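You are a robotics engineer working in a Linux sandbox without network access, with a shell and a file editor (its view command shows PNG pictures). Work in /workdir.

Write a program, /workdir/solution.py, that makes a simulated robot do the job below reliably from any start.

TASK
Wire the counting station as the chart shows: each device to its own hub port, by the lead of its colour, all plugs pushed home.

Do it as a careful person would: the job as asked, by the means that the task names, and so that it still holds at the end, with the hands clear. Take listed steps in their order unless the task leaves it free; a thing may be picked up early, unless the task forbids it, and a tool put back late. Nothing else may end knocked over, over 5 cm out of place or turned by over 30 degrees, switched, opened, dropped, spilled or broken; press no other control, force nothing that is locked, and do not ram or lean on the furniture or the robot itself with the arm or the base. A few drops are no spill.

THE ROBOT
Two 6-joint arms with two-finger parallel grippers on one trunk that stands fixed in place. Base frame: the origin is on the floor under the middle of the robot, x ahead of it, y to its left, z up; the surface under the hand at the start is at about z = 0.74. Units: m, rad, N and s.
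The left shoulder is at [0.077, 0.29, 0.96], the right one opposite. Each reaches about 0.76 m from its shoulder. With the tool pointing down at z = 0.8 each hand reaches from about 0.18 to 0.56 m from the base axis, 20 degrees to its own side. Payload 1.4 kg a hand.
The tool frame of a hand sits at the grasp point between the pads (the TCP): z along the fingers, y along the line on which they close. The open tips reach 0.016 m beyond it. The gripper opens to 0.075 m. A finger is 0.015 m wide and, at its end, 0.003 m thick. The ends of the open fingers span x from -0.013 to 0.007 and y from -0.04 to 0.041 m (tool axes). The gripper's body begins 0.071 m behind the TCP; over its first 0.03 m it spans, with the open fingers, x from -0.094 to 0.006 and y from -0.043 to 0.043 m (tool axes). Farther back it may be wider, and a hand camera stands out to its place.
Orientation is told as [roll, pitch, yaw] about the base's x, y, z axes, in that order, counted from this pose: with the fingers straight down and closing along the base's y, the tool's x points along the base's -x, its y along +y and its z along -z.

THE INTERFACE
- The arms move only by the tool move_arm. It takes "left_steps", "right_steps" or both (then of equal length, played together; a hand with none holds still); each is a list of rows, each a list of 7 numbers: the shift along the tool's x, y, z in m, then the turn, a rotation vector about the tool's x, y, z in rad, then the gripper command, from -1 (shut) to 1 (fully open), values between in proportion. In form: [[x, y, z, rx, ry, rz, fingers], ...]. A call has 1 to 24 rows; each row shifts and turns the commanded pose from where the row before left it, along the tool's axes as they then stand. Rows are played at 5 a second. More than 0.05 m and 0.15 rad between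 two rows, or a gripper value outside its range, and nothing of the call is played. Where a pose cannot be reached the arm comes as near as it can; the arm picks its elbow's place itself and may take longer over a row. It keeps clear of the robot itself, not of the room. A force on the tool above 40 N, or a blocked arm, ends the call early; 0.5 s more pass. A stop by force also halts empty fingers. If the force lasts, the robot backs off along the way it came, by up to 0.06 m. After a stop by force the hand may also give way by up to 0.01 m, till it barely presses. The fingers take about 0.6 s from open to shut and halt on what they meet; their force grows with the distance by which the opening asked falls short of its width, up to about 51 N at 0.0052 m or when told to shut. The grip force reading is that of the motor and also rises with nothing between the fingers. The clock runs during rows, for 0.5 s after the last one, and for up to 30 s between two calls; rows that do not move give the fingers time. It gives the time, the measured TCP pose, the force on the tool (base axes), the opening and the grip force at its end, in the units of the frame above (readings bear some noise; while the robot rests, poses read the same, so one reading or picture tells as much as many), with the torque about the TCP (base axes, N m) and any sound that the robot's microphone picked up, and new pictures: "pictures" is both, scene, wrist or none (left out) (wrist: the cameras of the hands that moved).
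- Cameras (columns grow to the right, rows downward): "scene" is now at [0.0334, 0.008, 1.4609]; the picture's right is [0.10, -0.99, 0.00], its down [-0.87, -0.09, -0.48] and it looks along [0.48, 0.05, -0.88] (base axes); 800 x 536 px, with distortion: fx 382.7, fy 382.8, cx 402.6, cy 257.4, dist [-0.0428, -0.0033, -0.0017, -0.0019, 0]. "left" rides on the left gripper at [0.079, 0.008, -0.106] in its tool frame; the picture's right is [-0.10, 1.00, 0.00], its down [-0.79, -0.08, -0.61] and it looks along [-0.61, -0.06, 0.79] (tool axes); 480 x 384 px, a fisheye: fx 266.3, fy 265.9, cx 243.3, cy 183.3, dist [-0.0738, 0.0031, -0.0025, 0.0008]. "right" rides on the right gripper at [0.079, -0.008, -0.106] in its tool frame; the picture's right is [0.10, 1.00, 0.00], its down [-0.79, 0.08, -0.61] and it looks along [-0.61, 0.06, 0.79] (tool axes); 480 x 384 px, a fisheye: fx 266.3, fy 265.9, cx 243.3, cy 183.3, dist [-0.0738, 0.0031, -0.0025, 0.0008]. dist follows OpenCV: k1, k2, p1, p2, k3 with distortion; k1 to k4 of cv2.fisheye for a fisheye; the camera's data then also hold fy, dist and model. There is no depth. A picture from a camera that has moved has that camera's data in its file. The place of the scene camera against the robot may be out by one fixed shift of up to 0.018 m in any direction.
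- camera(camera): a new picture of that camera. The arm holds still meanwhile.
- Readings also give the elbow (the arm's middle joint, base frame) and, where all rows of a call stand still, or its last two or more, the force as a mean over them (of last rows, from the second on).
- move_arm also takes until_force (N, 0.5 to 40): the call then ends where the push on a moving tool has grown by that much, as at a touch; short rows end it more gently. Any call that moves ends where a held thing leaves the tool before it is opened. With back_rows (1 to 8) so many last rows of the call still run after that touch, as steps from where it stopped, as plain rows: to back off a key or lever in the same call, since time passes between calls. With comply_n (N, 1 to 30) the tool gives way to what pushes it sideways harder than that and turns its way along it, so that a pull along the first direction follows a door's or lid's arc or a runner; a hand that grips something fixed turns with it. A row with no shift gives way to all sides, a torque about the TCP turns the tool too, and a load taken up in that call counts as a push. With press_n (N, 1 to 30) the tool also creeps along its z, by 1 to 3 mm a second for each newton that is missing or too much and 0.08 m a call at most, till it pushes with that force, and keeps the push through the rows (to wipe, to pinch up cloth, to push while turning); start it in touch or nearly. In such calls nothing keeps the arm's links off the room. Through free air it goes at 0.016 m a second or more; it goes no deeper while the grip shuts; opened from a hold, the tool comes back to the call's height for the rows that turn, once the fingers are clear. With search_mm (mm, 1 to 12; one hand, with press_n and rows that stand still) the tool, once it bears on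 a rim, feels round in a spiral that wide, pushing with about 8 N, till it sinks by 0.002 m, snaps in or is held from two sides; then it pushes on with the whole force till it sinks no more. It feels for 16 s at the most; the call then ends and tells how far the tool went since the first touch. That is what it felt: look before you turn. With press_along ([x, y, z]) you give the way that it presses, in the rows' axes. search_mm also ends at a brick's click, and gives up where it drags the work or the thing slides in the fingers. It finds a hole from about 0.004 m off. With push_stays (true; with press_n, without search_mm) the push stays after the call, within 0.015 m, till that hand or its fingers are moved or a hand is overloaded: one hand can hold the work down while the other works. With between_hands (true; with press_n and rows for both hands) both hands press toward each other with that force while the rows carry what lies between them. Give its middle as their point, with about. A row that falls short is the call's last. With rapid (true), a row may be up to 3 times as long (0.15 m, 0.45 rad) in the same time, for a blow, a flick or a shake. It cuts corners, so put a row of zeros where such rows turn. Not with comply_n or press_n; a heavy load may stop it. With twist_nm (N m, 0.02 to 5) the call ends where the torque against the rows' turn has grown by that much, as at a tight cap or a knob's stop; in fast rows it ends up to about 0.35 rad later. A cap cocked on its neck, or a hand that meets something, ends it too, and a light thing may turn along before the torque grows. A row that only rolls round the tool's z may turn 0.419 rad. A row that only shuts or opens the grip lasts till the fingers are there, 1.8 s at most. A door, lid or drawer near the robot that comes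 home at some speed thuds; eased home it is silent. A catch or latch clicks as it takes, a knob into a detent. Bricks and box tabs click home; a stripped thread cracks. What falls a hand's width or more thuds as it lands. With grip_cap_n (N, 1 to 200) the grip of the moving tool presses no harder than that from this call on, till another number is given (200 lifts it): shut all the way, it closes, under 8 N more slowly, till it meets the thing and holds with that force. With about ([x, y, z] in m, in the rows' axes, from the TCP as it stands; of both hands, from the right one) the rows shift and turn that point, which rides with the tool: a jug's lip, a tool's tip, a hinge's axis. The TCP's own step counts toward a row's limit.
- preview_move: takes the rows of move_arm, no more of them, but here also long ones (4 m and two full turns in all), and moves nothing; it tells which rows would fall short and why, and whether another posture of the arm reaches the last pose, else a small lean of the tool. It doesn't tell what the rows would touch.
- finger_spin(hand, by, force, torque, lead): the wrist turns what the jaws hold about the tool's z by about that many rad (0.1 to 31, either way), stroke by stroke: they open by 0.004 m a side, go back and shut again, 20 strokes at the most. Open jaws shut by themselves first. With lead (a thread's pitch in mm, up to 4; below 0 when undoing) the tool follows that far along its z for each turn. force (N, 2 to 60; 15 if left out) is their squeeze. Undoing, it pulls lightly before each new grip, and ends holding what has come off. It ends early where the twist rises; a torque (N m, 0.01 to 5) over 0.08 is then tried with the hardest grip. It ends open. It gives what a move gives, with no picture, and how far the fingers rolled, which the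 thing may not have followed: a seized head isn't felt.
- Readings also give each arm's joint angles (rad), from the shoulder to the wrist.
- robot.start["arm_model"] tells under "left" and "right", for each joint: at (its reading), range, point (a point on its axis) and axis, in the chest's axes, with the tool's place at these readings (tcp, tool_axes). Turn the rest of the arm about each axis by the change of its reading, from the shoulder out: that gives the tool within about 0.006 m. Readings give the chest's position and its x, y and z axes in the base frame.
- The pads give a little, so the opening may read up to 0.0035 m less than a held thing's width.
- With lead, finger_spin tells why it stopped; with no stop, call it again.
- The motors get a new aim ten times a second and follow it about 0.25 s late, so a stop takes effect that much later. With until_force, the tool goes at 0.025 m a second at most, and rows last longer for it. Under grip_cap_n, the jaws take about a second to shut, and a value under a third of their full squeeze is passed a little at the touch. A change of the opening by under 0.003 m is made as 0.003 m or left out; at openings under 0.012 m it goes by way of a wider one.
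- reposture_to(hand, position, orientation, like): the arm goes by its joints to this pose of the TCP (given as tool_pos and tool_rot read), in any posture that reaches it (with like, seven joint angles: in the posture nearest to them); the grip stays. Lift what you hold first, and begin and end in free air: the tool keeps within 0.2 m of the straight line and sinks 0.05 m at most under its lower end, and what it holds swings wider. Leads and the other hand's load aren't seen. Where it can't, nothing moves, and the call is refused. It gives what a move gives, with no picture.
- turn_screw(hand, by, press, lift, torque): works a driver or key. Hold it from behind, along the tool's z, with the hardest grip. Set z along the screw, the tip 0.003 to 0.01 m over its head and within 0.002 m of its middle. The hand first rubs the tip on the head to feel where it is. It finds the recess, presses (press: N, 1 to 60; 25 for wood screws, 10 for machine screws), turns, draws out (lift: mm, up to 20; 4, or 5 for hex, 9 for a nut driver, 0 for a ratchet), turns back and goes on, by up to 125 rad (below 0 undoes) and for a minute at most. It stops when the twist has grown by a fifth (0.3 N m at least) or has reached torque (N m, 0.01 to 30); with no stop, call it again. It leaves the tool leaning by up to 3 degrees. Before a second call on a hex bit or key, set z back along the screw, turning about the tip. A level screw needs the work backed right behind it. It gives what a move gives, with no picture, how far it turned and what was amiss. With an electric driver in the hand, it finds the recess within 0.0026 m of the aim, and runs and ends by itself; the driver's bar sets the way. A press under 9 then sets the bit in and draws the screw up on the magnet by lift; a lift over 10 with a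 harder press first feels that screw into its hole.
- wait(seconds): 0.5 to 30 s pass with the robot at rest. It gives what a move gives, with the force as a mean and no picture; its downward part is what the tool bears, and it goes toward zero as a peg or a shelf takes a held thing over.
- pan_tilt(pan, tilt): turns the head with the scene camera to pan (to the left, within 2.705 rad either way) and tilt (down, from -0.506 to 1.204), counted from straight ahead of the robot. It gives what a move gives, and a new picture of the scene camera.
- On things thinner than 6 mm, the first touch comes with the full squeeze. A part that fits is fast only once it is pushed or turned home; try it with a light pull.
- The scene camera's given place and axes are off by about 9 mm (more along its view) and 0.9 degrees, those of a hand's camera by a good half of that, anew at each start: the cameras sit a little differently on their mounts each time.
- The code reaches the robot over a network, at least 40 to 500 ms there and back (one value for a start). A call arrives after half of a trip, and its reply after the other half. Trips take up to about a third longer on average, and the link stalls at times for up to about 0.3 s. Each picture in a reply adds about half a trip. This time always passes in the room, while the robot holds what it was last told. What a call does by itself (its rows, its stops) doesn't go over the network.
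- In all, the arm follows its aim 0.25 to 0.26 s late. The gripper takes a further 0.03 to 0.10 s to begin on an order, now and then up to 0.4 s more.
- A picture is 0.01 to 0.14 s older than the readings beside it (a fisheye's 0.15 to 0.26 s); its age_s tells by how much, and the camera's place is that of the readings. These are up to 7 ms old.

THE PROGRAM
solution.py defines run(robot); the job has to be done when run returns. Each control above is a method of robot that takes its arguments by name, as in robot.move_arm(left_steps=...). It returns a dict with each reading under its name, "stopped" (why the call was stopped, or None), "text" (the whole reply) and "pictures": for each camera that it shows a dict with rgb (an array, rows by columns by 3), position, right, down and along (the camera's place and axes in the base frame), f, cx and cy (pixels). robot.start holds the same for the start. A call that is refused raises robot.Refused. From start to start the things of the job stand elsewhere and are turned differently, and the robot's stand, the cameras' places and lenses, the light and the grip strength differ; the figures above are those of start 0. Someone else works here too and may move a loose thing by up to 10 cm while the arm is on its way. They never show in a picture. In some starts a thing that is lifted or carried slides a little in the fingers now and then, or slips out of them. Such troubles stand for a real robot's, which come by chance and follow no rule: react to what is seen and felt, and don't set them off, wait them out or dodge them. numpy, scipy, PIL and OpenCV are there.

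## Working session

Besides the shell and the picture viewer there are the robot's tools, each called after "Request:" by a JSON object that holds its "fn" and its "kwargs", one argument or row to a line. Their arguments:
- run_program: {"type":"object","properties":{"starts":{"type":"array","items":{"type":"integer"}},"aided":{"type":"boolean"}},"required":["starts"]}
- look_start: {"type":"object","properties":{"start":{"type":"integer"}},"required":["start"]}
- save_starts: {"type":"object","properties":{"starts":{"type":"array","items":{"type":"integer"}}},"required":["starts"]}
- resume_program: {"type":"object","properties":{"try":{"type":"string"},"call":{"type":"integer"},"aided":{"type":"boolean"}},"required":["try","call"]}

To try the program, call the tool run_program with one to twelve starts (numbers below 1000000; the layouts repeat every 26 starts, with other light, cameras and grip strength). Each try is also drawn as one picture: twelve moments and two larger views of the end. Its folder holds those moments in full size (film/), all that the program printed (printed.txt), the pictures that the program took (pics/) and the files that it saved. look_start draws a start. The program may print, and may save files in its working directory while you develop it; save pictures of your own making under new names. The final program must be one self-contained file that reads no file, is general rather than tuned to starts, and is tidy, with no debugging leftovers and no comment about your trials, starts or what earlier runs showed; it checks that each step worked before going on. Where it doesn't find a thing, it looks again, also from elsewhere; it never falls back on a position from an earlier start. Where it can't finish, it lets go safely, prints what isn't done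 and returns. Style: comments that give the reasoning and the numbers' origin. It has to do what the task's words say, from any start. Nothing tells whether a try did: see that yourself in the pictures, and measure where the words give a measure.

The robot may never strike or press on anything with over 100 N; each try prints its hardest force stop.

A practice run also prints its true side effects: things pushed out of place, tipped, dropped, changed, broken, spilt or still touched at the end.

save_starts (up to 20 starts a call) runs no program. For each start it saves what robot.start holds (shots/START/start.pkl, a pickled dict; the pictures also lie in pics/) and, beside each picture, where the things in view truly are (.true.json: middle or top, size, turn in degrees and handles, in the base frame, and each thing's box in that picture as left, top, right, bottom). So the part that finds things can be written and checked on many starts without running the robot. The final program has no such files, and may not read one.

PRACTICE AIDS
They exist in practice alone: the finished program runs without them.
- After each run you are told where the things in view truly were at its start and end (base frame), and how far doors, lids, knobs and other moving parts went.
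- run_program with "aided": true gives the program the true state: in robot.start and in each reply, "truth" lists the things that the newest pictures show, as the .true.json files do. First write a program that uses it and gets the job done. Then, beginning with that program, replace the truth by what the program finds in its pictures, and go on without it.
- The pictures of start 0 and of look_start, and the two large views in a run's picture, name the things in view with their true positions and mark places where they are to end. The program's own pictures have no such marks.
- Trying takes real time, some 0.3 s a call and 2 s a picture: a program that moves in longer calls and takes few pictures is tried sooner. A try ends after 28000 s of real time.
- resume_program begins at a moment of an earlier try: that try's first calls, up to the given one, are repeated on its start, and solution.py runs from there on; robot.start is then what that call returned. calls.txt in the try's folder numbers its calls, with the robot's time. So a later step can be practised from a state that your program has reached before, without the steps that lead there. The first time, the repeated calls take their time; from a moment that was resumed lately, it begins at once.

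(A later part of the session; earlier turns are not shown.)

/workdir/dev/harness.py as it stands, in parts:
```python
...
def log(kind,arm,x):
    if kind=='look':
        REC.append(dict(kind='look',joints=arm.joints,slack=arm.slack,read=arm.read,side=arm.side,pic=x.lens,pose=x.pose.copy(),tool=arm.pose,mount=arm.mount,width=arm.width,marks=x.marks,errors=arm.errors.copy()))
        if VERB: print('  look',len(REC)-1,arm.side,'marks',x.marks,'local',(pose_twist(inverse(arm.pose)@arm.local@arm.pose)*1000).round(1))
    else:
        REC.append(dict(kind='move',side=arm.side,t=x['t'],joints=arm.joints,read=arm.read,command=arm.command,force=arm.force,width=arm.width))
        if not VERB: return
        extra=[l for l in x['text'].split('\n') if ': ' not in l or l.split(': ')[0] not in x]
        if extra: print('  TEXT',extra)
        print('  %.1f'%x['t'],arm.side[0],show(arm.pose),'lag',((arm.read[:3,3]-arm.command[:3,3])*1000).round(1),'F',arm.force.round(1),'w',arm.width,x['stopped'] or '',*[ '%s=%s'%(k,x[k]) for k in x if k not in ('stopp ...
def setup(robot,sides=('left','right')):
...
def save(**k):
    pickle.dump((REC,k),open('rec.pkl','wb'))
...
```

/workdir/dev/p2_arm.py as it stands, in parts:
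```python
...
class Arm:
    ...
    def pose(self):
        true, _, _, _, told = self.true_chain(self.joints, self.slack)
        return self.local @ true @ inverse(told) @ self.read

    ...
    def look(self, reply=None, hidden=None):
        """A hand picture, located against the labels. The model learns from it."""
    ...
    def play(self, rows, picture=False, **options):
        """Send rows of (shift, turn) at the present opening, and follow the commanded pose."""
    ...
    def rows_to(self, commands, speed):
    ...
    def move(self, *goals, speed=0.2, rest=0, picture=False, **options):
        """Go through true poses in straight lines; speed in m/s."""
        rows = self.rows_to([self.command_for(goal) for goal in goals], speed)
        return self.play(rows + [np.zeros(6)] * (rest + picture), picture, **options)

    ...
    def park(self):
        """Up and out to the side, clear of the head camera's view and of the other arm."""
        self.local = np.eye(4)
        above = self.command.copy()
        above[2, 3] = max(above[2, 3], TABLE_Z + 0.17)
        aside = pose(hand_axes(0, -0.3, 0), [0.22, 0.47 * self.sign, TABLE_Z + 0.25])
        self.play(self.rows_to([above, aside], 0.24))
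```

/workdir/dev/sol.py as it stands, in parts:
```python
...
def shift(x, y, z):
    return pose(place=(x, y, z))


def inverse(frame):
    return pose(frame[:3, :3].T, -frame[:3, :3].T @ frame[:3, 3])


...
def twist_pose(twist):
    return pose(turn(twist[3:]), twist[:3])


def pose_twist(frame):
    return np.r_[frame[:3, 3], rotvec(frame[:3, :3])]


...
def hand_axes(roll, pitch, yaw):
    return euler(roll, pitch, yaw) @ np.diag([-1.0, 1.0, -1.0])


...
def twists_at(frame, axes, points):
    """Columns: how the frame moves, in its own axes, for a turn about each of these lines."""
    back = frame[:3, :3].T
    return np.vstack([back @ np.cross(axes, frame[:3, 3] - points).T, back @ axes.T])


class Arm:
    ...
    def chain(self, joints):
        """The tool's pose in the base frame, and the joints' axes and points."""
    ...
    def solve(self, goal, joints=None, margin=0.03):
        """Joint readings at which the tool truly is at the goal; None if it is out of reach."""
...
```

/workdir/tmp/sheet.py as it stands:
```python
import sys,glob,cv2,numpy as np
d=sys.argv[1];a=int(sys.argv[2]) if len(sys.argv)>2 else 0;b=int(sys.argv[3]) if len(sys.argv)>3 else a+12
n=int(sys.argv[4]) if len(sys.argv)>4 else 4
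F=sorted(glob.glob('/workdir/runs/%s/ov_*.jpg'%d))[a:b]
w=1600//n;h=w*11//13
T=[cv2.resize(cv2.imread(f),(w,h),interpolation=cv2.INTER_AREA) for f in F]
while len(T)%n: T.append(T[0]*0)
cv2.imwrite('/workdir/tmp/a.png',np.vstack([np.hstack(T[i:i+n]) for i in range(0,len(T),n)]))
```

```bash
cd /workdir; grep -v "^left_\|^right_\|^chest\|^head\|joints allow" runs/009_start3/printed.txt | cut -c1-260 | head -120; python3 tmp/sheet.py 009_start3 0 12
```

```text
tips [[[315.6, 162.3]], [[175.3, 172.8], [175.6, 173.0]]] None
[-0.26 -0.21 -0.25 -2.88 -0.47 -2.03  0.    1.07  0.17  1.15  5.9  -0.1   0.13] [-1.5 -5.2 -1.9  2.9 -2.4 -1.1  1.  -5.3  2.4  4.   0.5  6.3]
tips [[[314.1, 165.3], [314.1, 165.3]], [[176.3, 153.4], [176.5, 153.9]]] [[314.10088361 165.32440439]
 [176.41162849 153.6278478 ]]
[ 0.2   0.11  0.39 -0.24  2.58  0.48  0.    1.1   0.27  3.68  4.85  0.06  0.14] [-0.1 -1.4 -2.9  1.1 -2.8 -3.3 12.7  0.8  6.1 -3.4  0.7  7.2]
  40.5 l [-52.2 128.5  50. ] [  0.4 -37.  -93.7] lag [1.5 3.1 3.2] F [0.1 0.4 0.4] w 0.04 
  look 26 left marks 49 local [-0.1 -0.2  0.4  0.8 -0.5  1.1]
plug [-46.9 100.4   4.5] [ -0.1  -0.2 -94.4] 0.8682249555491621
  41.6 l [-49.3 126.4  29.1] [ -0.6 -37.2 -94.4] lag [-3.7  2.   0.4] F [-1.7 -0.3  0.4] w 0.04 
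  42.8 l [-44.5 125.4  29.5] [  0.2 -37.4 -94.6] lag [-2.7  0.5  1.2] F [-2.1 -0.1 -0.1] w 0.04 
  43.7 l [-44.6 125.2  29.6] [  0.1 -37.4 -94.5] lag [-2.1  0.4  1.9] F [-1.3  0.7  1.2] w 0.0399 
  44.7 l [-44.6 125.2  29.6] [  0.1 -37.4 -94.5] lag [-1.8 -0.2  2.5] F [-0.4 -0.3  0.7] w 0.0399 
  look 31 left marks 36 local [0.  0.  0.4 0.1 0.  1. ]
plug [-46.6  99.5   3.6] [ -0.1  -0.2 -94.2] 0.832177113852679
G [-44.7 125.1  16.8] [  0.  -37.2 -94.2]
  46.2 l [-46.1 124.4  26.1] [ -0.1 -37.7 -94.4] lag [-1.5 -0.6 11.3] F [-2.4  0.9  3.8] w 0.0398 
  look 33 left marks 36 local [-0.1 -0.1  0.3  0.4 -0.2  0.9]
plug [-46.8  98.6   3.2] [ -0.2  -0.  -94.3] 0.9039948862760457
  48.0 l [-49.9 124.7  17.7] [ -1.5 -37.6 -93.6] lag [-5.  -0.2  3. ] F [-0.6  0.4  1.3] w 0.0157  left_mean force=[-0.79, -0.21, 1.82] right_mean force=[-0.48, 0.37, -0.37]
  look 35 left marks 45 local [ 0.1 -0.1  0.4  0.5  0.5  0.7]
plug [-52.6  98.1   3.3] [ -1.1  -0.2 -99.2] 0.32384764938057575
held [-12.7  -0.2  27.4] [ 176.5  -37.3 -174.1]
  49.7 l [-48.4 124.6  48.1] [ -1.  -37.7 -93.9] lag [-3.7 -0.5 -3.5] F [-0.3  0.9  0.2] w 0.0157 
  look 37 left marks 33 local [-0.2 -0.1  0.2  0.3 -0.1  0.5]
held [-12.   -0.5  27. ] [ 179.   -37.7 -178.8] 0.7818811146323699
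  54.4 l [-75.  -62.9  45.6] [ -0.1 -37.4   1.3] lag [-0.9  1.2  2.5] F [ 0.   0.9 -0.2] w 0.0157 
  55.4 l [-75.8 -65.8  42.7] [  0.4 -37.7   0.8] lag [-0.8  0.8  1.8] F [-1.6  2.  -0.3] w 0.0157 
  look 40 left marks 282 local [-0.3 -0.4 -0.4  2.7  0.   0.9]
held [-13.6  -1.1  23.1] [ 178.1  -28.4 -178.1] 0.48483495546977273
plug-port [-50.9  -0.8  -0.3] [-0.6 -9.3 -0.8]
  56.9 l [-47.  -67.4  48.7] [  1.  -28.8   1. ] lag [-2.1  0.4  0.8] F [-0.8  1.5 -0.1] w 0.0157 
  57.9 l [-43.5 -67.6  48.2] [  0.9 -28.5   1.2] lag [-1.8 -1.3  1.2] F [ 0.9  0.7 -0.7] w 0.0157 
  58.8 l [-42.5 -66.5  48.7] [  0.9 -28.5   1.2] lag [-1.3 -1.7  1.9] F [ 1.6 -1.3  1.2] w 0.0157 
  59.7 l [-44.  -65.   47.4] [  1.4 -28.1   0.9] lag [-2.3 -0.7  1.4] F [-0.7  0.7  0. ] w 0.0157 
  60.8 l [-42.6 -66.   48.9] [  1.3 -28.3   1. ] lag [-2.9 -2.2  2.6] F [ 0.1 -0.1 -0.3] w 0.0157 
  look 46 left marks 269 local [ 0.7 -1.1 -0.8  3.2  1.9  4.5]
plug-port [-20.7  -1.1   1.1] [ 0.1  0.3 -0.2]
  62.1 l [-40.8 -68.5  49.3] [  1.  -28.4   0.9] lag [-3.6 -1.3  1.3] F [-0.5  0.8 -0.7] w 0.0157 
  63.1 l [-35.4 -64.7  49.1] [  0.9 -28.4   1.4] lag [-2.1  0.1  2.4] F [ 0.4 -0.3  0.1] w 0.0157 
  64.0 l [-34.8 -64.9  47.7] [  1.4 -28.4   1. ] lag [-1.9 -0.1  2.2] F [-1.7  1.6  0. ] w 0.0157 
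  65.0 l [-34.9 -65.   48. ] [  1.3 -28.4   1. ] lag [-1.   0.5  2.4] F [-0.1  0.8 -0.5] w 0.0157 
  65.9 l [-35.3 -65.5  47.8] [  1.3 -28.4   1. ] lag [-0.9  0.2  2.3] F [-0.1 -0.2  1.4] w 0.0157 
  look 52 left marks 269 local [-0.3 -0.1 -0.1  1.4  0.2  1.6]
plug-port [-11.    1.3  -0. ] [ 0.1 -0.   0.1]
  67.2 l [-34.6 -64.   47.8] [  1.3 -28.4   1.4] lag [ 0.6  1.  -0. ] F [-0.3  0.5  0. ] w 0.0157 
  68.2 l [-35.4 -64.1  46.3] [  1.1 -28.2   1.3] lag [ 0.8  2.4 -1.6] F [ 1.  -0.5 -0.7] w 0.0157 
  69.2 l [-37.6 -66.1  46.5] [  1.2 -28.4   1. ] lag [-0.8  1.8 -2.6] F [ 1.5 -1.3 -0.5] w 0.0157 
  70.1 l [-37.3 -65.7  46.2] [  1.3 -28.3   1. ] lag [-1.9  2.  -3.9] F [ 0.6 -0.  -0.8] w 0.0157 
  71.1 l [-37.5 -66.1  46.6] [  1.3 -28.3   0.9] lag [-2.4  2.4 -4.8] F [-0.3  0.  -0.1] w 0.0157 
  look 58 left marks 264 local [-0.   0.1 -0.   0.6  0.6  1. ]
plug-port [-14.7  -0.2  -1.5] [ 0.1  0.2 -0.1]
  85.6 l [-22.8 -73.2  39.3] [  5.3 -15.7  -4.4] lag [13.2 -4.4 -8.7] F [-11.7   1.6  -1.2] w 0.0157  left_mean force=[-8.15, 2.05, 0.72] right_mean force=[-0.11, 0.27, -0.23] the left tool went since the first touch=[0.0036, -0.0022, -0.0111]
pos: [0.2208, -0.4709, 0.9915]
the left tool went since the first touch: [0.0036, -0.0022, -0.0111]
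  look 60 left marks 279 local [ 3.5  0.5 -1.2 -2.8  8.1  7.5]
plug-port [ -8.2  -6.6 -12.5] [ 4.1 13.2 -3.8]
  87.2 l [-25.9 -75.   41. ] [  4.8 -15.7  -4.7] lag [ 0.6 -3.8  0.7] F [-10.7   0.4  -0.3] w 0.0256  left_mean force=[-10.94, -0.1, -0.58] right_mean force=[-0.25, 0.15, -0.28]
  look 62 left marks 285 local [ 3.7 -0.8 -1.  -0.8  7.6  9.3]
  89.0 l [-15.2 -74.2  65.5] [  4.  -20.8  -3. ] lag [20.7  0.7 -6.3] F [-4.7 -1.1 -2.5] w 0.0258 
  look 64 left marks 293 local [ 2.3 -2.  -0.5  2.1  3.2  8.6]
  90.3 l [  7.7 -74.8 148.8] [ -1.8 -34.2   3.2] lag [51.2 -0.1 21.1] F [ 0.7 -1.7  0.1] w 0.0258 
  93.7 l [-245.6  466.2  181.6] [ -1.6 -32.    1.8] lag [  0.3  -6.8 -76.9] F [-0.  -1.4 -0.3] w 0.0258 
  97.6 r [ -90.9 -121.6   49.7] [ -0.7 -37.4  79.8] lag [ 2.2 -0.4  3. ] F [ 1.2 -0.4  1.1] w 0.04 
  look 68 right marks 135 local [ 0.4  0.1 -0.2  0.8  0.9  0.5]
plug [ -93.3 -100.     5.5] [ 0.2 -0.4 79.9] 0.8326412477465094
  98.8 r [ -99.6 -125.3   29.7] [ -0.1 -37.   79.8] lag [-1.1 -1.1  0.9] F [ 0.2 -0.3  1.6] w 0.04 
  99.7 r [-100.7 -125.1   27.4] [  0.3 -37.1  79.8] lag [-3.4 -1.2 -0.6] F [-1.6 -0.5  0.6] w 0.04 
  100.6 r [ -95.6 -124.4   29.3] [ -0.2 -37.4  80.2] lag [-0.6 -0.4  0.3] F [ 0.1 -0.1 -0.4] w 0.04 
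  101.6 r [ -95.6 -124.5   29.2] [ -0.2 -37.4  80.1] lag [1.  0.5 0.7] F [-0.5  0.1  0.7] w 0.04 
  look 73 right marks 116 local [0.3 0.2 0.  0.2 0.7 1.6]
plug [-93.7 -98.5   4.8] [ 0.2 -0.4 80.5] 0.7704770248949504
G [ -97.9 -123.8   16.8] [ -0.  -37.2  80.5]
  103.1 r [ -96.  -124.2   17.6] [ -0.4 -37.4  80.5] lag [1.5 0.2 2.9] F [-1.  -1.   2.3] w 0.04 
  look 75 right marks 101 local [ 0.1  0.2  0.  -0.4  0.4  0.9]
plug [-93.6 -96.6   3.7] [ 0.1  0.1 80.6] 0.7293677195502913
  104.8 r [-101.8 -123.7   17.2] [  1.6 -37.4  79.3] lag [-4.3  0.7  2.6] F [-0.3 -0.6  2.9] w 0.0158  left_mean force=[0.39, -0.78, -0.16] right_mean force=[-0.74, -0.61, 2.43]
  look 77 right marks 153 local [ 0.2  0.3 -0.  -0.4  0.6  0.3]
plug [ -95.1 -102.4    1.6] [ 1.   0.6 82.9] 0.20832242292796044
held [-8.5 -3.6 25.5] [-178.2  -38.   176.8]
  106.5 r [-100.8 -124.3   49. ] [  0.8 -37.3  79.8] lag [-2.8 -0.5 -2.8] F [-0.1  0.1 -0.6] w 0.0158 
  look 79 right marks 180 local [ 0.4 -0.  -0.2  0.3  1.   0.7]
held [-8.7 -3.8 25.1] [-177.5  -34.9  176.6] 0.22387759335028729
  110.8 r [-71.2  70.4  45.8] [ -0.5 -35.   -2.2] lag [-0.7  0.1  1.2] F [ 0.8 -0.  -0.2] w 0.0158 
  111.8 r [-70.7  70.5  45.6] [ -0.5 -34.8  -2.4] lag [-0.2 -0.3  2. ] F [-0.5 -1.2  0.9] w 0.0158 
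  112.7 r [-71.   71.5  44.8] [ -0.9 -34.9  -2.5] lag [-0.1  0.1  2.1] F [ 0.5 -0.1  0.3] w 0.0158 
  look 83 right marks 286 local [-0.1 -0.  -0.6 -1.   0.4 -2.7]
held [-8.5 -3.9 24.7] [-178.   -31.4  176.4] 0.14816735275195708
plug-port [-51.    1.1  -3. ] [-0.6 -3.4  0.4]
  114.4 r [-43.4  73.7  52.5] [  0.  -31.8  -2.5] lag [-1.7  1.   1.8] F [-2.1 -2.3  0.9] w 0.0158 
  115.3 r [-40.6  72.   50.8] [ -0.1 -31.5  -3. ] lag [-1.6  1.3  1.9] F [ 0.3  0.1 -0.9] w 0.0158 
  116.3 r [-39.1  70.9  50.9] [  0.  -31.5  -3.1] lag [-0.7  1.   2.1] F [-0.1  0.7  0.3] w 0.0158 
  117.2 r [-39.9  69.8  50.7] [ -0.6 -31.   -2.8] lag [-1.  -0.2  2. ] F [-2.4 -2.1  0. ] w 0.0158 
  118.2 r [-40.6  69.9  47.5] [ -0.3 -31.2  -2.9] lag [-2.7  0.1 -1.2] F [-1.7 -2.1 -0.3] w 0.0158 
  look 89 right marks 265 local [ 0.1  0.9 -0.6 -3.2  0.3 -2.6]
plug-port [-21.1  -1.2  -2.4] [-0.1  0.2  0.4]
  119.5 r [-36.   73.8  54.6] [  0.1 -31.6  -2.7] lag [-2.1  1.7  3.9] F [-0.9 -0.6  0. ] w 0.0158 
  120.5 r [-33.7  70.4  49.3] [ -0.5 -31.2  -2.8] lag [-2.2  0.4  1.9] F [ 0.3 -0.4  0.3] w 0.0158 
  121.4 r [-32.7  70.2  50.5] [ -0.3 -31.3  -2.9] lag [-3.4  1.3  2. ] F [-1.9 -2.7 -0.3] w 0.0158 
  122.4 r [-32.7  71.5  50.1] [ -0.1 -31.3  -3. ] lag [-1.8  0.5  1.6] F [-0.3 -0.2  0.3] w 0.0158 
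  123.3 r [-32.9  71.2  50.1] [ -0.1 -31.3  -2.9] lag [-1.9  0.7  1.2] F [-1.  -0.1  0.3] w 0.0158 
  look 95 right marks 251 local [ 0.3  0.1 -0.5 -1.   1.3 -1.9]
plug-port [-13.2   0.5  -1.1] [ 0.2  0.2 -0.1]
  124.7 r [-34.   69.3  47.1] [ -0.5 -31.   -3. ] lag [-2.  -0.8 -3.6] F [-1.8 -1.6  0.5] w 0.0158 
  125.6 r [-33.7  69.8  49.5] [ -0.3 -31.2  -2.8] lag [-3.4 -0.8 -4. ] F [ 1.9  2.4 -0.6] w 0.0158 
  126.5 r [-32.9  70.4  49.8] [ -0.3 -31.5  -2.9] lag [-3.2 -1.2 -4.7] F [-0.7  0.4 -0.5] w 0.0158 
  127.5 r [-32.8  69.9  49.7] [ -0.4 -31.4  -3. ] lag [-3.2 -2.1 -5.5] F [ 0.5 -0.3  0. ] w 0.0158 
  128.4 r [-32.6  70.4  51.3] [ -0.5 -31.3  -2.8] lag [-3.  -2.5 -4.7] F [-1.6 -1.3 -1.1] w 0.0158 
  look 101 right marks 257 local [ 0.4  0.2 -0.3 -1.   1.2 -2.2]
plug-port [-13.   -0.7   0.9] [-0.3  0.2  0.1]
  147.9 r [-25.5  73.5  50.8] [ -3.1 -19.    3.2] lag [ 5.6 -1.3 -4.1] F [-10.2  -0.3   5. ] w 0.0158  left_mean force=[-0.02, -0.3, -0.15] right_mean force=[-8.94, -1.45, 2.07] the right tool went since the first touch=[0.0027, 0.0, 0.0]
tool_pos: [0.4343, 0.0843, 0.7953]
the right tool went since the first touch: [0.0027, 0.0, 0.0]
  look 103 right marks 264 local [ 3.2  1.8 -2.  -2.9  6.1 -8.3]
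plug-port [-13.    5.   -3.1] [-2.1 12.9  5. ]
  149.4 r [-20.   77.1  52.3] [ -2.8 -20.9   2.5] lag [9.3 1.8 1. ] F [-8.9 -1.2  3.8] w 0.0258  left_mean force=[0.11, -0.44, -0.02] right_mean force=[-9.85, -1.14, 2.76]
  look 105 right marks 266 local [ 2.4  1.4 -1.6 -2.7  5.1 -7.2]
  151.3 r [-16.2  73.3  55.5] [ -3.4 -23.3   1.6] lag [ 11.4  -0.9 -26.9] F [-7.3 -1.7 -3.1] w 0.0258 
  look 107 right marks 263 local [  4.5   3.4  -1.4  -5.1   7.  -12.7]
  152.4 r [  2.8  78.5 119.2] [  1.3 -35.3  -4.4] lag [52.1  2.   5.7] F [2.  1.9 1.5] w 0.0258 
  155.6 r [-176.  -308.5  175.8] [  1.6 -30.9  -6.2] lag [ 62.4 173.  -76.5] F [ 0.5  0.4 -0.5] w 0.0258  right hand out of reach, approached as far as the arm can=row 12 (row 12: the arm would meet the robot's body; short by 0.037 m and 0.0 rad)
```

View /workdir/tmp/a.png

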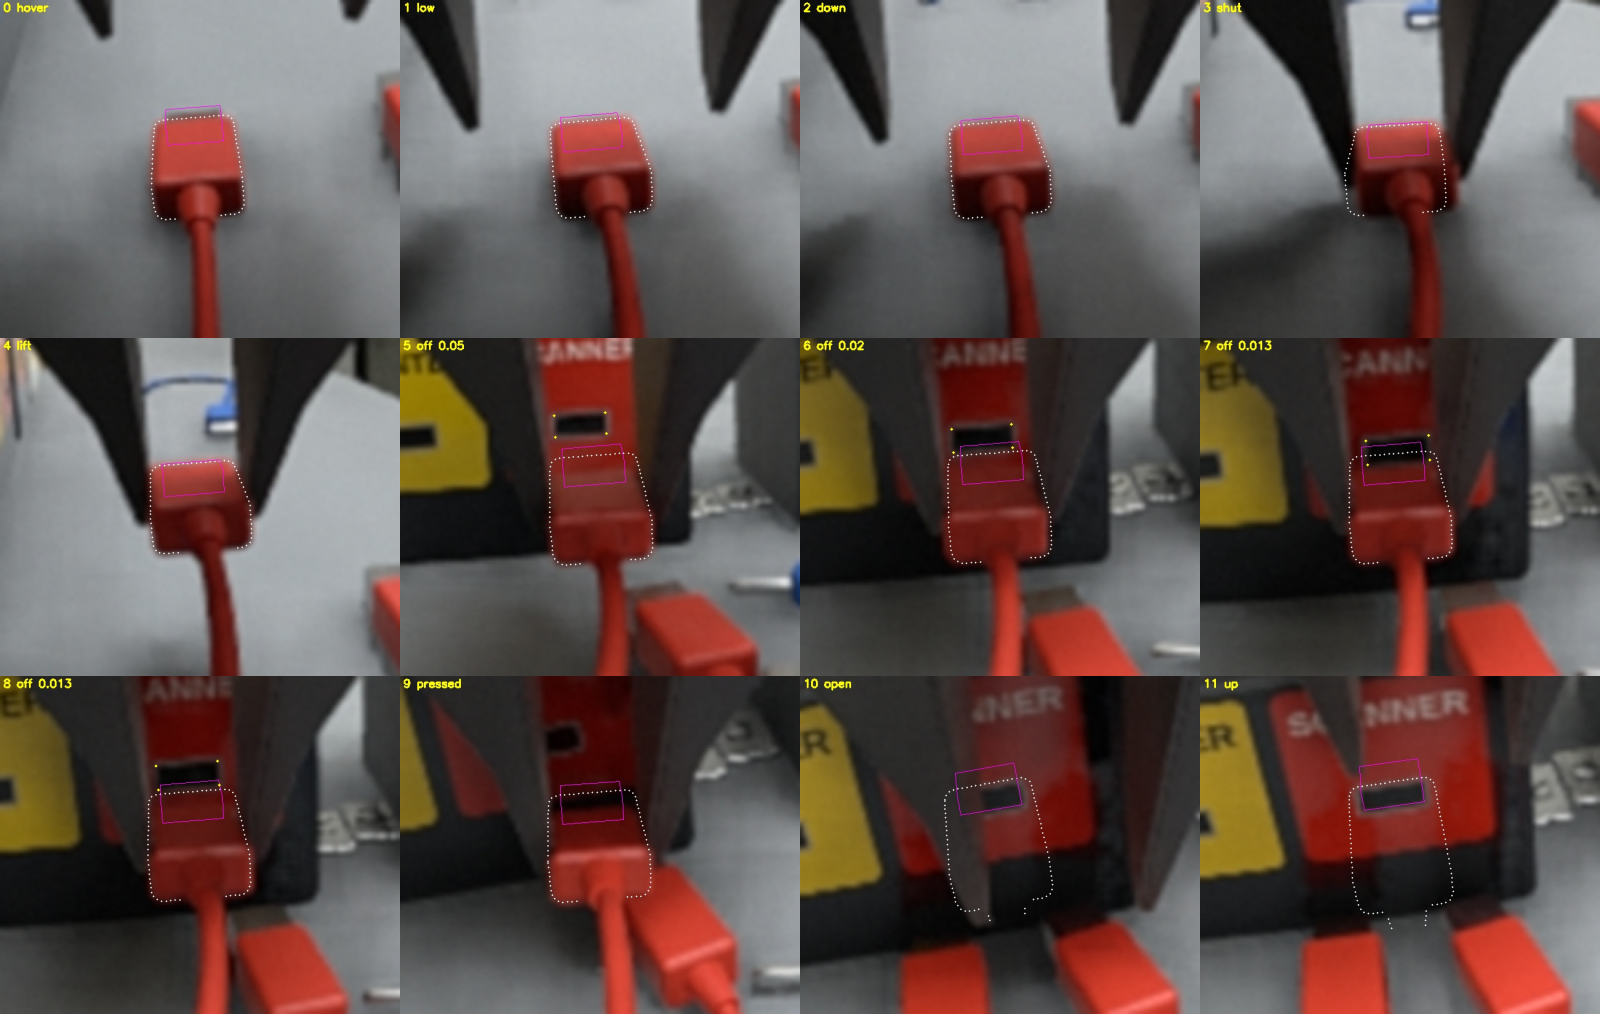

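```bash
cd /workdir; cat > tmp/lag2.py <<'EOF'
import sys,pickle; sys.path.insert(0,'/workdir/dev')
from sol import *
np.set_printoptions(linewidth=200,suppress=True)
REC,k=pickle.load(open('runs/008_start1/rec.pkl','rb'))
class R: start=k['start']
a=Arm(R,'left',None)
def ik(P,q):
    for _ in range(6):
        t,axes,pts=a.chain(q);q=q+np.linalg.solve(twists_at(t,axes,pts),pose_twist(inverse(t)@P))
    return q
L=[r for r in REC if r['kind']=='move' and r['side']=='left'][7:48]
q0=None
for r in L:
    q=ik(r['read'],r['joints']);c=ik(r['command'],q)
    if q0 is None: q0=q
    print('cmd',' '.join('%6.1f'%x for x in (c-q0)*1000),' q',' '.join('%6.1f'%x for x in (q-q0)*1000),' lag',' '.join('%5.1f'%x for x in (c-q)*1000))
EOF
python3 tmp/lag2.py
```

```text
cmd    4.9    5.5    6.9   -6.4    8.9    0.2  q    0.0    0.0    0.0    0.0    0.0    0.0  lag   4.9   5.5   6.9  -6.4   8.9   0.2
cmd    5.2    7.0    8.0  -11.0   10.2   -2.0  q   -0.2    5.1    3.6   -6.8    6.2   -0.9  lag   5.4   1.9   4.5  -4.2   3.9  -1.2
cmd    8.3    4.3   14.4  -11.4   17.0    1.8  q    4.5    4.4    6.7   -8.4   10.1    0.2  lag   3.8  -0.1   7.7  -3.0   6.9   1.7
cmd    7.8    1.0   -1.3    8.3   24.0    4.3  q    8.8    3.8    2.9    3.6   21.7    6.4  lag  -1.0  -2.9  -4.2   4.7   2.3  -2.2
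cmd   -0.9  -19.7   63.3  -65.7   -3.0  -23.2  q    5.1   -8.2   54.2  -56.2    8.1  -18.7  lag  -6.1 -11.5   9.1  -9.5 -11.1  -4.5
cmd   32.5   -1.9   20.6   12.1   52.3   26.9  q   33.1   -8.5   26.3    4.7   50.1   21.8  lag  -0.7   6.6  -5.7   7.4   2.2   5.1
cmd    1.8    4.7    1.2   -3.3    3.2   -6.8  q    5.9   -0.3    3.3    6.0   10.4    1.8  lag  -4.1   4.9  -2.1  -9.3  -7.2  -8.6
cmd    0.5    3.6    7.4  -17.6    1.5  -18.2  q    3.6   -0.8    3.7  -12.5    5.7  -12.6  lag  -3.1   4.3   3.6  -5.1  -4.3  -5.6
cmd    0.1    5.3    6.5  -12.7   -1.6  -23.7  q    3.4    0.9    3.9  -13.2    3.9  -19.4  lag  -3.3   4.4   2.7   0.4  -5.5  -4.3
cmd    3.0    5.4   18.2  -16.1    7.0  -22.7  q    7.0   -0.1   13.8  -15.4    6.3  -20.5  lag  -4.0   5.5   4.4  -0.7   0.7  -2.2
cmd    3.0    5.4   18.2  -16.1    7.0  -22.7  q    5.1    0.4   12.4  -13.6    5.7  -20.0  lag  -2.1   5.0   5.9  -2.5   1.3  -2.7
cmd   -4.8   -4.2   26.7  -45.5    8.9  -10.5  q    0.3   -0.1   25.9  -38.3    5.7  -11.0  lag  -5.0  -4.1   0.8  -7.2   3.2   0.5
cmd   -0.3   80.6  -94.6   38.5   11.2   13.0  q    1.9   73.0  -87.3   32.3    8.4   12.2  lag  -2.1   7.6  -7.3   6.2   2.8   0.8
cmd    8.6   11.9    7.1    2.7   23.2    5.1  q    6.6   19.8    0.5    9.9   16.2    3.2  lag   2.0  -7.9   6.6  -7.2   7.1   1.8
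cmd   11.2   20.9    1.1    2.8   30.0    4.9  q   10.2   21.7    0.8    9.0   25.0    4.7  lag   1.0  -0.8   0.3  -6.2   5.0   0.2
cmd    8.8   16.8    9.9   -2.3   31.9    7.1  q    9.6   20.5    7.0    0.5   25.8    5.0  lag  -0.8  -3.7   2.9  -2.8   6.1   2.1
cmd    2.0   11.7   20.1  -24.0   25.3  -19.8  q    3.2   14.9   17.6  -18.5   22.3  -16.8  lag  -1.2  -3.2   2.5  -5.5   3.0  -2.9
cmd   -1.4   -5.8   14.6    6.5   12.3  -17.0  q    0.9   -3.6   22.3   -2.1   14.4  -17.8  lag  -2.3  -2.2  -7.7   8.6  -2.1   0.8
cmd   34.0   21.2  -69.9  117.9   42.8   22.4  q   32.7    9.4  -60.4  107.7   41.2   16.3  lag   1.3  11.8  -9.5  10.2   1.7   6.0
cmd   10.3   20.3  -13.2    4.5   22.7    2.1  q   11.9   12.3  -13.1    7.8   24.6    2.7  lag  -1.6   8.0  -0.1  -3.3  -1.9  -0.6
cmd   10.3   20.3  -13.2    4.5   22.7    2.1  q   12.5   12.9  -13.4    8.5   25.6    3.7  lag  -2.2   7.4   0.2  -4.0  -2.9  -1.6
cmd    7.3   18.0  -17.4    9.0   21.3   -2.0  q    9.1   13.7  -14.1    7.9   25.1   -0.1  lag  -1.8   4.3  -3.3   1.1  -3.9  -1.9
cmd    6.5   23.7  -21.5    7.6   16.5   -7.2  q    9.5   14.4  -14.0    7.2   25.3    0.3  lag  -3.0   9.4  -7.5   0.4  -8.8  -7.5
cmd    8.6   24.6  -18.8   13.0   26.6    4.9  q   10.4   14.4  -13.0   14.8   26.0    5.0  lag  -1.8  10.2  -5.8  -1.8   0.6  -0.1
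cmd    7.0    2.4   -6.9   10.2   33.3   -2.7  q    7.7    9.0  -11.5   13.0   25.3   -1.4  lag  -0.7  -6.7   4.6  -2.8   8.0  -1.3
cmd  -26.0  -20.5   47.3  -20.6  -59.2  -61.5  q  -25.4  -19.0   53.2  -23.6  -58.5  -57.5  lag  -0.6  -1.5  -5.8   3.0  -0.8  -4.0
cmd   -7.5    1.9    1.9   -3.7   -1.1  -15.5  q  -13.1   -8.2   13.3   -9.6  -10.2  -22.0  lag   5.5  10.1 -11.4   5.8   9.1   6.4
cmd   -3.2   -3.0    5.6   -2.9    3.3  -16.6  q   -4.4  -10.4    6.4   -4.5   -0.6  -20.0  lag   1.2   7.4  -0.9   1.6   3.9   3.4
cmd   -2.7   -5.1    5.2    1.4    5.1   -9.4  q   -5.8   -9.9   10.7   -5.4   -2.8  -12.2  lag   3.1   4.7  -5.6   6.8   7.9   2.8
cmd    4.6   -0.3  -15.0   38.4   19.7    8.9  q    3.9   -7.8   -3.2   27.2   17.0    9.2  lag   0.7   7.5 -11.8  11.2   2.7  -0.2
cmd    4.6   -0.3  -15.0   38.4   19.7    8.9  q    3.7   -7.6   -3.5   27.2   16.9    9.0  lag   0.8   7.3 -11.5  11.2   2.7  -0.0
cmd   -6.2   27.4  -11.6  -13.4    3.6   13.5  q   -1.6   22.9  -13.8   -0.4    8.3   12.3  lag  -4.5   4.5   2.3 -13.0  -4.6   1.2
cmd   -5.2   18.9   42.3  -36.5  -16.2  -11.3  q   -2.7   22.2   35.9  -27.4  -12.6   -3.9  lag  -2.5  -3.4   6.4  -9.1  -3.7  -7.4
cmd   12.5  -11.0   36.7  -35.4   16.6    0.6  q   14.3   -0.7   32.5  -25.7   13.2    4.7  lag  -1.8 -10.3   4.3  -9.7   3.4  -4.1
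cmd   13.9   -6.4   30.9  -34.2   19.1   -0.4  q   12.9   -1.1   25.8  -26.4   13.1    3.9  lag   1.0  -5.3   5.1  -7.8   6.0  -4.4
cmd   13.1  -10.3   41.3  -46.3   25.3    1.5  q   14.2   -2.5   36.9  -44.2   20.1    2.0  lag  -1.2  -7.9   4.5  -2.2   5.2  -0.6
cmd   16.1  -21.2   72.3  -83.7   24.0    0.1  q   15.0  -14.3   61.2  -68.7   20.4    3.9  lag   1.2  -6.9  11.1 -15.0   3.5  -3.7
cmd   12.0   -8.1   26.1  -22.8   36.6  -11.1  q   12.7  -14.1   32.6  -27.9   26.8   -7.5  lag  -0.6   6.0  -6.5   5.0   9.8  -3.7
cmd   35.4   41.0  -32.4   32.2   62.7   -2.8  q   31.8   32.5  -29.2   33.7   53.7   -5.3  lag   3.6   8.5  -3.1  -1.5   9.0   2.6
cmd   -0.5  -12.8   36.3  -24.8    4.1  -12.1  q    2.5   -5.6   32.6  -21.5   10.3  -10.4  lag  -3.0  -7.3   3.7  -3.3  -6.2  -1.7
cmd   -0.5  -12.8   36.3  -24.8    4.1  -12.1  q    2.3   -6.0   34.6  -24.0    9.3  -12.6  lag  -2.8  -6.8   1.7  -0.8  -5.2   0.5
```

```bash
cd /workdir; sed -i "s/force=arm.force,width=arm.width))/force=arm.force,width=arm.width,wrench=np.r_[x[arm.side+'_force'],x[arm.side+'_ft_torque']]))/" dev/harness.py; cat > solution.py <<'EOF'
import sys; sys.path.insert(0,'/workdir/dev')
from harness import *
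import harness
def run(robot):
  try:
    harness.VERB=False
    arms,S,v=setup(robot)
    harness.VERB=True
    for h,y in (('left',0.145),('right',0.044)):
        a=arms[h];a.opening=0
        P=pose(hand_axes(0,-0.65,0),[-0.03,y,0.05])
        a.look(a.move(shift(-.03,0,.08)@P,P,picture=True))
        for d in (0.02,0.03,0.045,0.06,0.08):
            a.look(a.move(pose(hand_axes(0,-0.65-(d-0.02)*3.2,0),[-0.03+d,y,0.05+(d-0.02)*0.4]),speed=0.05,picture=True))
        C=a.command
        for t in ([0,.015,0,0,0,0],[0,-.015,0,0,0,0],[0,0,0,0,0,.15],[0,0,0,0,0,-.15],[0,0,.008,0,0,0],[0,0,-.008,0,0,0]):
            a.look(a.play(a.rows_to([C@twist_pose(np.array(t))],0.05),picture=True))
        a.move(P,speed=0.05);a.move(shift(-.04,0,.09)@P);a.park()
  finally:
    save(start={k:v for k,v in robot.start.items() if k!='pictures'})
EOF
```

```text
(no output)
```

Request:
{"fn": "run_program", "kwargs": {
  "starts": [3,2],
  "aided": true
}}

```text
start 3: the program ran to its end; ended at 94 s after 45 calls; force stops 0; side effects: none; picture: runs/010_start3/film.png
truly, at the start (base frame, m): green lead middle [0.515, 0.461, 0.742]; green flat plug middle [0.387, 0.405, 0.745], turned 104.0 degrees; green barrel plug middle [0.376, 0.452, 0.745], turned 104.0 degrees; blue lead middle [0.372, -0.198, 0.742]; blue flat plug middle [0.365, -0.103, 0.745], turned -10.0 degrees; blue jack plug middle [0.413, -0.11, 0.745], turned -10.0 degrees; red lead middle [0.398, 0.213, 0.742]; red flat plug middle [0.415, 0.123, 0.745], turned 176.0 degrees; red square plug middle [0.367, 0.125, 0.746], turned 176.0 degrees; yellow lead middle [0.55, -0.385, 0.742]; yellow flat plug middle [0.436, -0.454, 0.745], turned 111.0 degrees; yellow slim plug middle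 [0.42, -0.409, 0.744], turned 111.0 degrees; blank block middle [0.378, -0.591, 0.75], turned -13.0 degrees; figure five block middle [0.436, -0.591, 0.752], turned -84.0 degrees; letter f block middle [0.376, -0.649, 0.752], turned -78.0 degrees; letter r block middle [0.439, -0.644, 0.752], turned -76.0 degrees
truly, at the end (base frame, m): green lead middle [0.515, 0.461, 0.742]; green flat plug middle [0.387, 0.405, 0.745], turned 104.0 degrees; green barrel plug middle [0.376, 0.452, 0.745], turned 104.0 degrees; blue lead middle [0.372, -0.198, 0.742]; blue flat plug middle [0.365, -0.103, 0.745], turned -10.0 degrees; blue jack plug middle [0.413, -0.11, 0.745], turned -10.0 degrees; red lead middle [0.398, 0.213, 0.742]; red flat plug middle [0.415, 0.123, 0.745], turned 176.0 degrees; red square plug middle [0.367, 0.125, 0.746], turned 176.0 degrees; yellow lead middle [0.55, -0.385, 0.742]; yellow flat plug middle [0.436, -0.454, 0.745], turned 111.0 degrees; yellow slim plug middle [0.42, -0.409, 0.744], turned 111.0 degrees; blank block middle [0.378, -0.591, 0.75], turned -13.0 degrees; letter f block middle [0.376, -0.649, 0.752], turned -78.0 degrees; figure five block middle [0.436, -0.591, 0.752], turned -84.0 degrees; letter r block middle [0.439, -0.644, 0.752], turned -76.0 degrees
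 -0.7 -0.5] w 0.0 
  61.5 l [-71.  144.2 135.8] [ -0.1 -36.9  -0. ] lag [-0.9 -0.8 -4.2] F [ 0.3  0.8 -0.9] w 0.0 
  64.0 l [-243.5  464.2  254.3] [  2.9 -19.1  -2.3] lag [-2.3 -0.6 -0.3] F [-0.6 -1.2 -0.7] w 0.0 
  68.6 r [-30.4  41.5  52.5] [  0.  -37.1  -0.4] lag [-1.5 -1.4  2.5] F [-0.6 -0.6 -0.2] w 0.0 
  look 53 right marks 263 local [ 0.7  1.5 -1.7 -3.9  1.7 -4.3]
  70.3 r [-15.7  45.4  53.3] [ -0.3 -36.7   0.7] lag [-5.1  0.6  3.2] F [-1.4 -1.4  0.6] w 0.0 
  look 55 right marks 256 local [-0.   0.6 -0.7 -2.3  0.3 -1.7]
  71.8 r [-14.1  44.1  53.7] [ -1.  -36.5   2. ] lag [-14.4   0.2  -0.4] F [-4.  -1.4  3.1] w 0.0 
  look 57 right marks 251 local [ 0.4  0.6 -0.8 -2.1  1.6 -2.9]
  73.3 r [-14.2  43.8  53.8] [ -2.1 -36.3   3.6] lag [-29.8   0.3  -6.7] F [-7.7 -1.4  3.8] w 0.0 
  look 59 right marks 250 local [ 0.9  0.8 -0.8 -3.   2.4 -3.5]
  74.8 r [-14.1  43.2  53.4] [ -3.4 -36.3   6. ] lag [-44.9   0.1 -13.5] F [-12.2  -2.6   5.4] w 0.0 
  look 61 right marks 248 local [ 1.1  1.1 -1.1 -3.7  3.  -4.5]
  76.5 r [-12.2  40.6  53.3] [ -6.3 -36.    9.7] lag [-64.5  -0.6 -22.3] F [-17.1  -4.2   6.5] w 0.0 
  look 63 right marks 259 local [ 2.5  2.9 -2.3 -7.2  5.  -9.8]
  77.8 r [-14.9  42.7  53.1] [-10.  -34.8  11.9] lag [-64.9 -15.4 -23.4] F [-18.1  -6.8   8.1] w 0.0 
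  look 65 right marks 262 local [ 2.1  2.1 -2.4 -9.6  5.4 -7.1]
  79.4 r [-15.1  40.9  54. ] [ -4.2 -36.3  10.4] lag [-63.9  12.3 -21.4] F [-13.6   1.7   6.3] w 0.0 
  look 67 right marks 255 local [  2.    2.3  -1.4  -2.    3.5 -11.2]
  81.1 r [-15.5  43.7  52.4] [ -0.5 -36.5   0.9] lag [-64.5  -0.1 -22.6] F [-16.6  -3.8   6. ] w 0.0 
  look 69 right marks 252 local [  1.6   1.1  -1.5  -3.5   3.1 -21.1]
  83.4 r [-13.8  36.2  52.9] [-13.7 -34.   21.3] lag [-64.6  -5.3 -23.5] F [-15.7  -3.5   5.5] w 0.0 
  look 71 right marks 273 local [ 1.5  2.6 -1.8 -9.   3.7  8. ]
  85.0 r [-15.5  40.6  52.3] [ -8.8 -35.2  12.6] lag [-70.   -3.9 -18.6] F [-21.6  -3.6  12. ] w 0.0 
  look 73 right marks 264 local [  1.4   0.9  -1.9  -2.9   3.3 -14.1]
  86.3 r [-15.6  39.2  53.8] [ -8.  -36.6  11.7] lag [-58.8  -3.  -28. ] F [-12.   -1.6   4.3] w 0.0 
  look 75 right marks 260 local [  1.9   1.2  -0.9  -1.3   3.7 -12. ]
  88.9 r [-29.1  39.7  46.8] [ -1.  -36.9   0.7] lag [ 0.1 -3.4 -3.3] F [0.8 0.6 0.3] w 0.0 
  90.2 r [-71.4  42.  134.3] [ -0.6 -36.3   0.4] lag [-1.4 -1.9 -5.8] F [ 1.4  0.8 -0.2] w 0.0 
  93.7 r [-233.5 -479.7  253.6] [ -0.7 -14.5   0.4] lag [ 0.6 -0.1 -0.9] F [-0.7  0.8 -1.5] w 0.0

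start 2: the program ran to its end; ended at 97 s after 45 calls; force stops 0; side effects: none; picture: runs/010_start2/film.png
truly, at the start (base frame, m): green lead middle [0.492, 0.402, 0.742]; green flat plug middle [0.383, 0.317, 0.745], turned 80.0 degrees; green barrel plug middle [0.391, 0.364, 0.745], turned 80.0 degrees; blue lead middle [0.373, -0.084, 0.742]; blue flat plug middle [0.307, -0.016, 0.745], turned 29.0 degrees; blue jack plug middle [0.348, 0.01, 0.745], turned 29.0 degrees; red lead middle [0.379, 0.167, 0.742]; red flat plug middle [0.349, 0.081, 0.745], turned 145.0 degrees; red square plug middle [0.308, 0.107, 0.746], turned 145.0 degrees; yellow lead middle [0.463, -0.378, 0.742]; yellow flat plug middle [0.354, -0.44, 0.745], turned 123.0 degrees; yellow slim plug middle [0.329, -0.399, 0.744], turned 123.0 degrees; wiring chart middle [0.71, 0.078, 0.873], turned -107.0 degrees
truly, at the end (base frame, m): green lead middle [0.492, 0.402, 0.742]; green flat plug middle [0.383, 0.317, 0.745], turned 80.0 degrees; green barrel plug middle [0.391, 0.364, 0.745], turned 80.0 degrees; blue lead middle [0.373, -0.084, 0.742]; blue flat plug middle [0.307, -0.016, 0.745], turned 29.0 degrees; blue jack plug middle [0.348, 0.01, 0.745], turned 29.0 degrees; red lead middle [0.379, 0.167, 0.742]; red flat plug middle [0.349, 0.081, 0.745], turned 145.0 degrees; red square plug middle [0.308, 0.107, 0.746], turned 145.0 degrees; yellow lead middle [0.463, -0.378, 0.742]; yellow flat plug middle [0.354, -0.44, 0.745], turned 123.0 degrees; yellow slim plug middle [0.329, -0.399, 0.744], turned 123.0 degrees; blank block middle [0.378, -0.591, 0.75], turned -13.0 degrees; letter f block middle [0.376, -0.649, 0.752], turned -78.0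 degrees; figure five block middle [0.436, -0.591, 0.752], turned -84.0 degrees; figure seven block middle [0.374, -0.707, 0.752], turned -87.0 degrees
.2  0.1] w 0.0 
  64.5 l [-70.  147.2 136.4] [  0.4 -37.   -0. ] lag [ 0.1  2.3 -3.8] F [-0.1  0.4 -0.7] w 0.0 
  67.1 l [-232.3  448.5  249.8] [ -0.6 -14.9  -1.3] lag [ 0.2 -1.1 -0.7] F [ 0.5 -1.  -0.9] w 0.0 
  71.5 r [-29.7  42.   52.5] [ -0.1 -37.3  -0.4] lag [-1.5 -0.2  2.5] F [-0.3 -1.1 -0.1] w 0.0 
  look 53 right marks 248 local [ 0.3  1.1 -0.6 -2.4  0.1 -2.1]
  73.0 r [-15.2  44.9  51.8] [ -0.1 -37.1   0.4] lag [-3.9 -0.6  1.8] F [-3.9 -0.2  1.4] w 0.0 
  look 55 right marks 238 local [-0.3 -0.2 -0.1  0.1 -0.2  0.3]
  74.6 r [-13.5  43.4  52.4] [ -0.9 -36.6   1.5] lag [-13.6  -0.8  -1.2] F [-3.3  0.6  0.5] w 0.0 
  look 57 right marks 238 local [ 0.3 -0.4 -0.3  0.3  1.6 -1. ]
  76.2 r [-13.4  43.2  51.9] [ -1.9 -36.5   3.2] lag [-28.5  -1.2  -7.4] F [-6.3 -2.   0.3] w 0.0 
  look 59 right marks 232 local [ 0.6 -0.4 -0.6  0.5  2.4 -2.4]
  77.7 r [-13.3  42.4  52.1] [ -3.7 -36.3   5.5] lag [-43.8  -1.6 -12.7] F [-12.5  -3.2   5.6] w 0.0 
  look 61 right marks 228 local [ 1.3  0.1 -1.1 -0.8  3.4 -5.6]
  79.5 r [-13.3  41.4  52.1] [ -6.2 -35.7   9.4] lag [-63.7  -3.  -20.2] F [-15.5  -1.8   4.9] w 0.0 
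  look 63 right marks 224 local [ 2.2  0.1 -1.8 -1.   6.1 -8.8]
  80.8 r [-14.4  41.5  51.6] [-10.  -35.2  11.1] lag [-63.6 -17.7 -18.6] F [-18.1  -7.2   7.5] w 0.0 
  look 65 right marks 236 local [ 1.6 -0.1 -1.9 -3.7  5.6 -7.4]
  82.3 r [-14.6  39.7  52.9] [ -4.5 -36.3   9.9] lag [-63.    9.8 -22.1] F [-13.3   2.2   6.2] w 0.0 
  look 67 right marks 228 local [  2.    0.2  -0.9   6.2   2.8 -13.6]
  84.0 r [-15.2  42.4  51.1] [ -1.4 -36.6   1.1] lag [-63.7  -2.7 -21.5] F [-16.8  -3.1   6.9] w 0.0 
  look 69 right marks 231 local [  1.2  -1.   -1.1   2.    3.4 -22.6]
  86.4 r [-13.6  34.9  51.8] [-14.1 -33.7  21.3] lag [-63.3  -7.9 -20.2] F [-15.3  -1.7   6. ] w 0.0 
  look 71 right marks 252 local [ 1.5  0.9 -1.7 -3.   4.3  8.5]
  88.2 r [-15.3  39.5  51.2] [ -9.  -35.1  11.9] lag [-69.3  -5.3 -15.6] F [-20.3  -4.8   9.8] w 0.0 
  look 73 right marks 246 local [  1.   -0.4  -1.7   0.3   3.2 -15. ]
  89.6 r [-15.4  38.7  52.4] [ -8.3 -36.1  11.2] lag [-58.   -5.6 -26.2] F [-10.2  -0.4   4.9] w 0.0 
  look 75 right marks 236 local [  1.4  -0.4  -0.4   2.2   3.2 -13. ]
  92.2 r [-27.2  38.7  47.8] [ -0.7 -37.3   0.1] lag [ 1.9 -4.4 -2.1] F [ 1.2  1.5 -1.6] w 0.0 
  93.5 r [-69.3  41.2 134.5] [ -0.1 -36.8  -0. ] lag [ 0.6 -2.7 -5.6] F [ 1.   1.5 -1.1] w 0.0 
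  96.9 r [-237.4 -492.1  257.5] [ -1.6 -20.3  -2.4] lag [-1.3  0.4 -1.8] F [ 0.   0.9 -0.3] w 0.0
```

```bash
cd /workdir; cat > tmp/kp.py <<'EOF'
import sys,pickle; sys.path.insert(0,'/workdir/dev')
from sol import *
np.set_printoptions(linewidth=200,suppress=True)
for run in ('010_start3','010_start2'):
  REC,k=pickle.load(open('runs/%s/rec.pkl'%run,'rb'))
  class R: start=k['start']
  for side in ('left','right'):
    a=Arm(R,side,None)
    def ik(P,q):
        for _ in range(9):
            t,axes,pts=a.chain(q);q=q+np.linalg.solve(twists_at(t,axes,pts),pose_twist(inverse(t)@P))
        return q
    T=[];L=[]
    for r in REC:
      if r['kind']=='move' and r['side']==side:
        q=ik(r['read'],r['joints']);c=ik(r['command'],q);t,axes,pts=a.chain(q);J=twists_at(t,axes,pts)
        Rm=t[:3,:3].T;tau=-J.T@np.r_[Rm@r['wrench'][:3],Rm@r['wrench'][3:]]
        T.append(tau);L.append(c-q)
    T=np.array(T);L=np.array(L);kp=(T*L).sum(0)/(L*L).sum(0)
    print(run,side,kp.round(1),'resid',(T-kp*L).std(0).round(2),'max',abs(T).max(0).round(2))
    if run=='010_start3' and side=='right':
        for t,l in zip(T,L): print(t.round(2),(l*1000).round(0))
EOF
python3 tmp/kp.py
```

```text
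010_start3 left [80.  67.4 71.6 11.  12.6  4.9] resid [0.32 0.71 0.5  0.31 0.13 0.04] max [4.06 4.88 4.47 3.3  1.02 0.12]
010_start3 right [78.  54.5 74.  10.9  9.6  2.1] resid [0.4  0.61 0.38 0.27 0.13 0.06] max [6.05 3.53 2.98 3.11 1.35 0.16]
[-0.2   0.02  0.08  0.03  0.13 -0.04] [-11.  -8.   6.   2.  -9. -10.]
[-0.15 -0.07 -0.38 -0.25  0.08  0.03] [ 9.  9. -3. -9.  9.  5.]
[ 0.07 -0.02 -0.18 -0.11 -0.06 -0.  ] [-5. 11.  2. -4. -2. -7.]
[ 0.05  0.21 -0.25 -0.21 -0.08  0.06] [  0.  12. -13.  12.   3.   4.]
[ 0.37 -0.13 -0.17 -0.08 -0.2   0.04] [ 1.  7. -4. -1. -8.  3.]
[-0.05 -0.48 -0.74 -0.4  -0.    0.05] [-1. -8. -5.  7. -0. -0.]
[ 0.15 -0.07 -0.25 -0.14 -0.1  -0.03] [-9. -3.  7. -3. -5. -9.]
[ 0.02 -0.24 -0.36 -0.21  0.01  0.01] [ 0. 10. -5. -9.  1. -5.]
[ 0.06 -0.01 -0.48 -0.39 -0.05  0.04] [ -7.  12.  -3. -19.   4.  -2.]
[-0.86  0.92 -0.35 -0.62  0.13  0.05] [-12.  13.  -7. -47.  26.   0.]
[-2.16  0.96 -0.89 -1.04  0.43  0.02] [-25.  15. -13. -96.  50. -11.]
[-3.24  1.27 -1.59 -1.65  0.61 -0.02] [ -37.   21.  -26. -137.   74.  -11.]
[-4.29  1.13 -2.7  -2.55  0.76  0.01] [ -56.   24.  -31. -213.   92.   -9.]
[-3.65  1.52 -2.98 -3.11  0.46  0.13] [ -47.   25.  -30. -255.   70.    6.]
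[-5.37  1.77 -0.9  -1.35  1.35 -0.16] [ -68.   14.  -13. -195.  106.   -0.]
[-4.35  0.89 -2.78 -2.49  0.84  0.15] [ -56.   27.  -35. -203.   95.   12.]
[-4.05  0.76 -2.58 -2.4   0.72 -0.02] [ -54.   25.  -38. -219.   85.  -12.]
[-6.05  3.53 -1.82 -2.69  0.86 -0.01] [ -68.   32.  -26. -251.   68.   22.]
[-3.55  0.63 -1.84 -1.74  0.83  0.  ] [ -53.    6.  -28. -187.   75.   12.]
[ 0.05  0.28  0.4   0.22 -0.04  0.01] [ 4. -6.  1. -5. -1.  9.]
[ 0.22  0.04  0.39  0.33 -0.03 -0.04] [  3. -10.  -1.  -6.   8.  -1.]
[ 0.02 -0.25 -0.61 -0.25  0.01 -0.06] [-3. -2. -2.  3. -2. -0.]
010_start2 left [80.  79.5 82.2  9.7 12.6  4.8] resid [0.33 0.82 0.43 0.35 0.09 0.04] max [4.15 4.95 4.91 3.58 0.98 0.13]
010_start2 right [75.4 40.9 63.6 10.9  9.2  3.3] resid [0.45 0.63 0.51 0.36 0.13 0.05] max [5.23 2.2  3.22 3.36 1.24 0.14]
```

```bash
cd /workdir; python3 - <<'EOF'
import pickle,cv2,numpy as np
REC,k=pickle.load(open('runs/009_start3/rec.pkl','rb'))
T=[]
for i in (4,26,37):
    r=REC[i];print(r['width'],r['side'])
    im=(255*(r['pic']['rgb']/255.)**0.55).astype(np.uint8)[::-1,::-1,::-1]
    im=cv2.resize(im[:260,40:440],None,fx=2.5,fy=2.5,interpolation=cv2.INTER_CUBIC);T.append(im)
T.append(T[0]*0)
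cv2.imwrite('tmp/a.png',np.vstack([np.hstack(T[:2]),np.hstack(T[2:])]))
EOF
```

```text
0.075 left
0.04 left
0.0157 left
```

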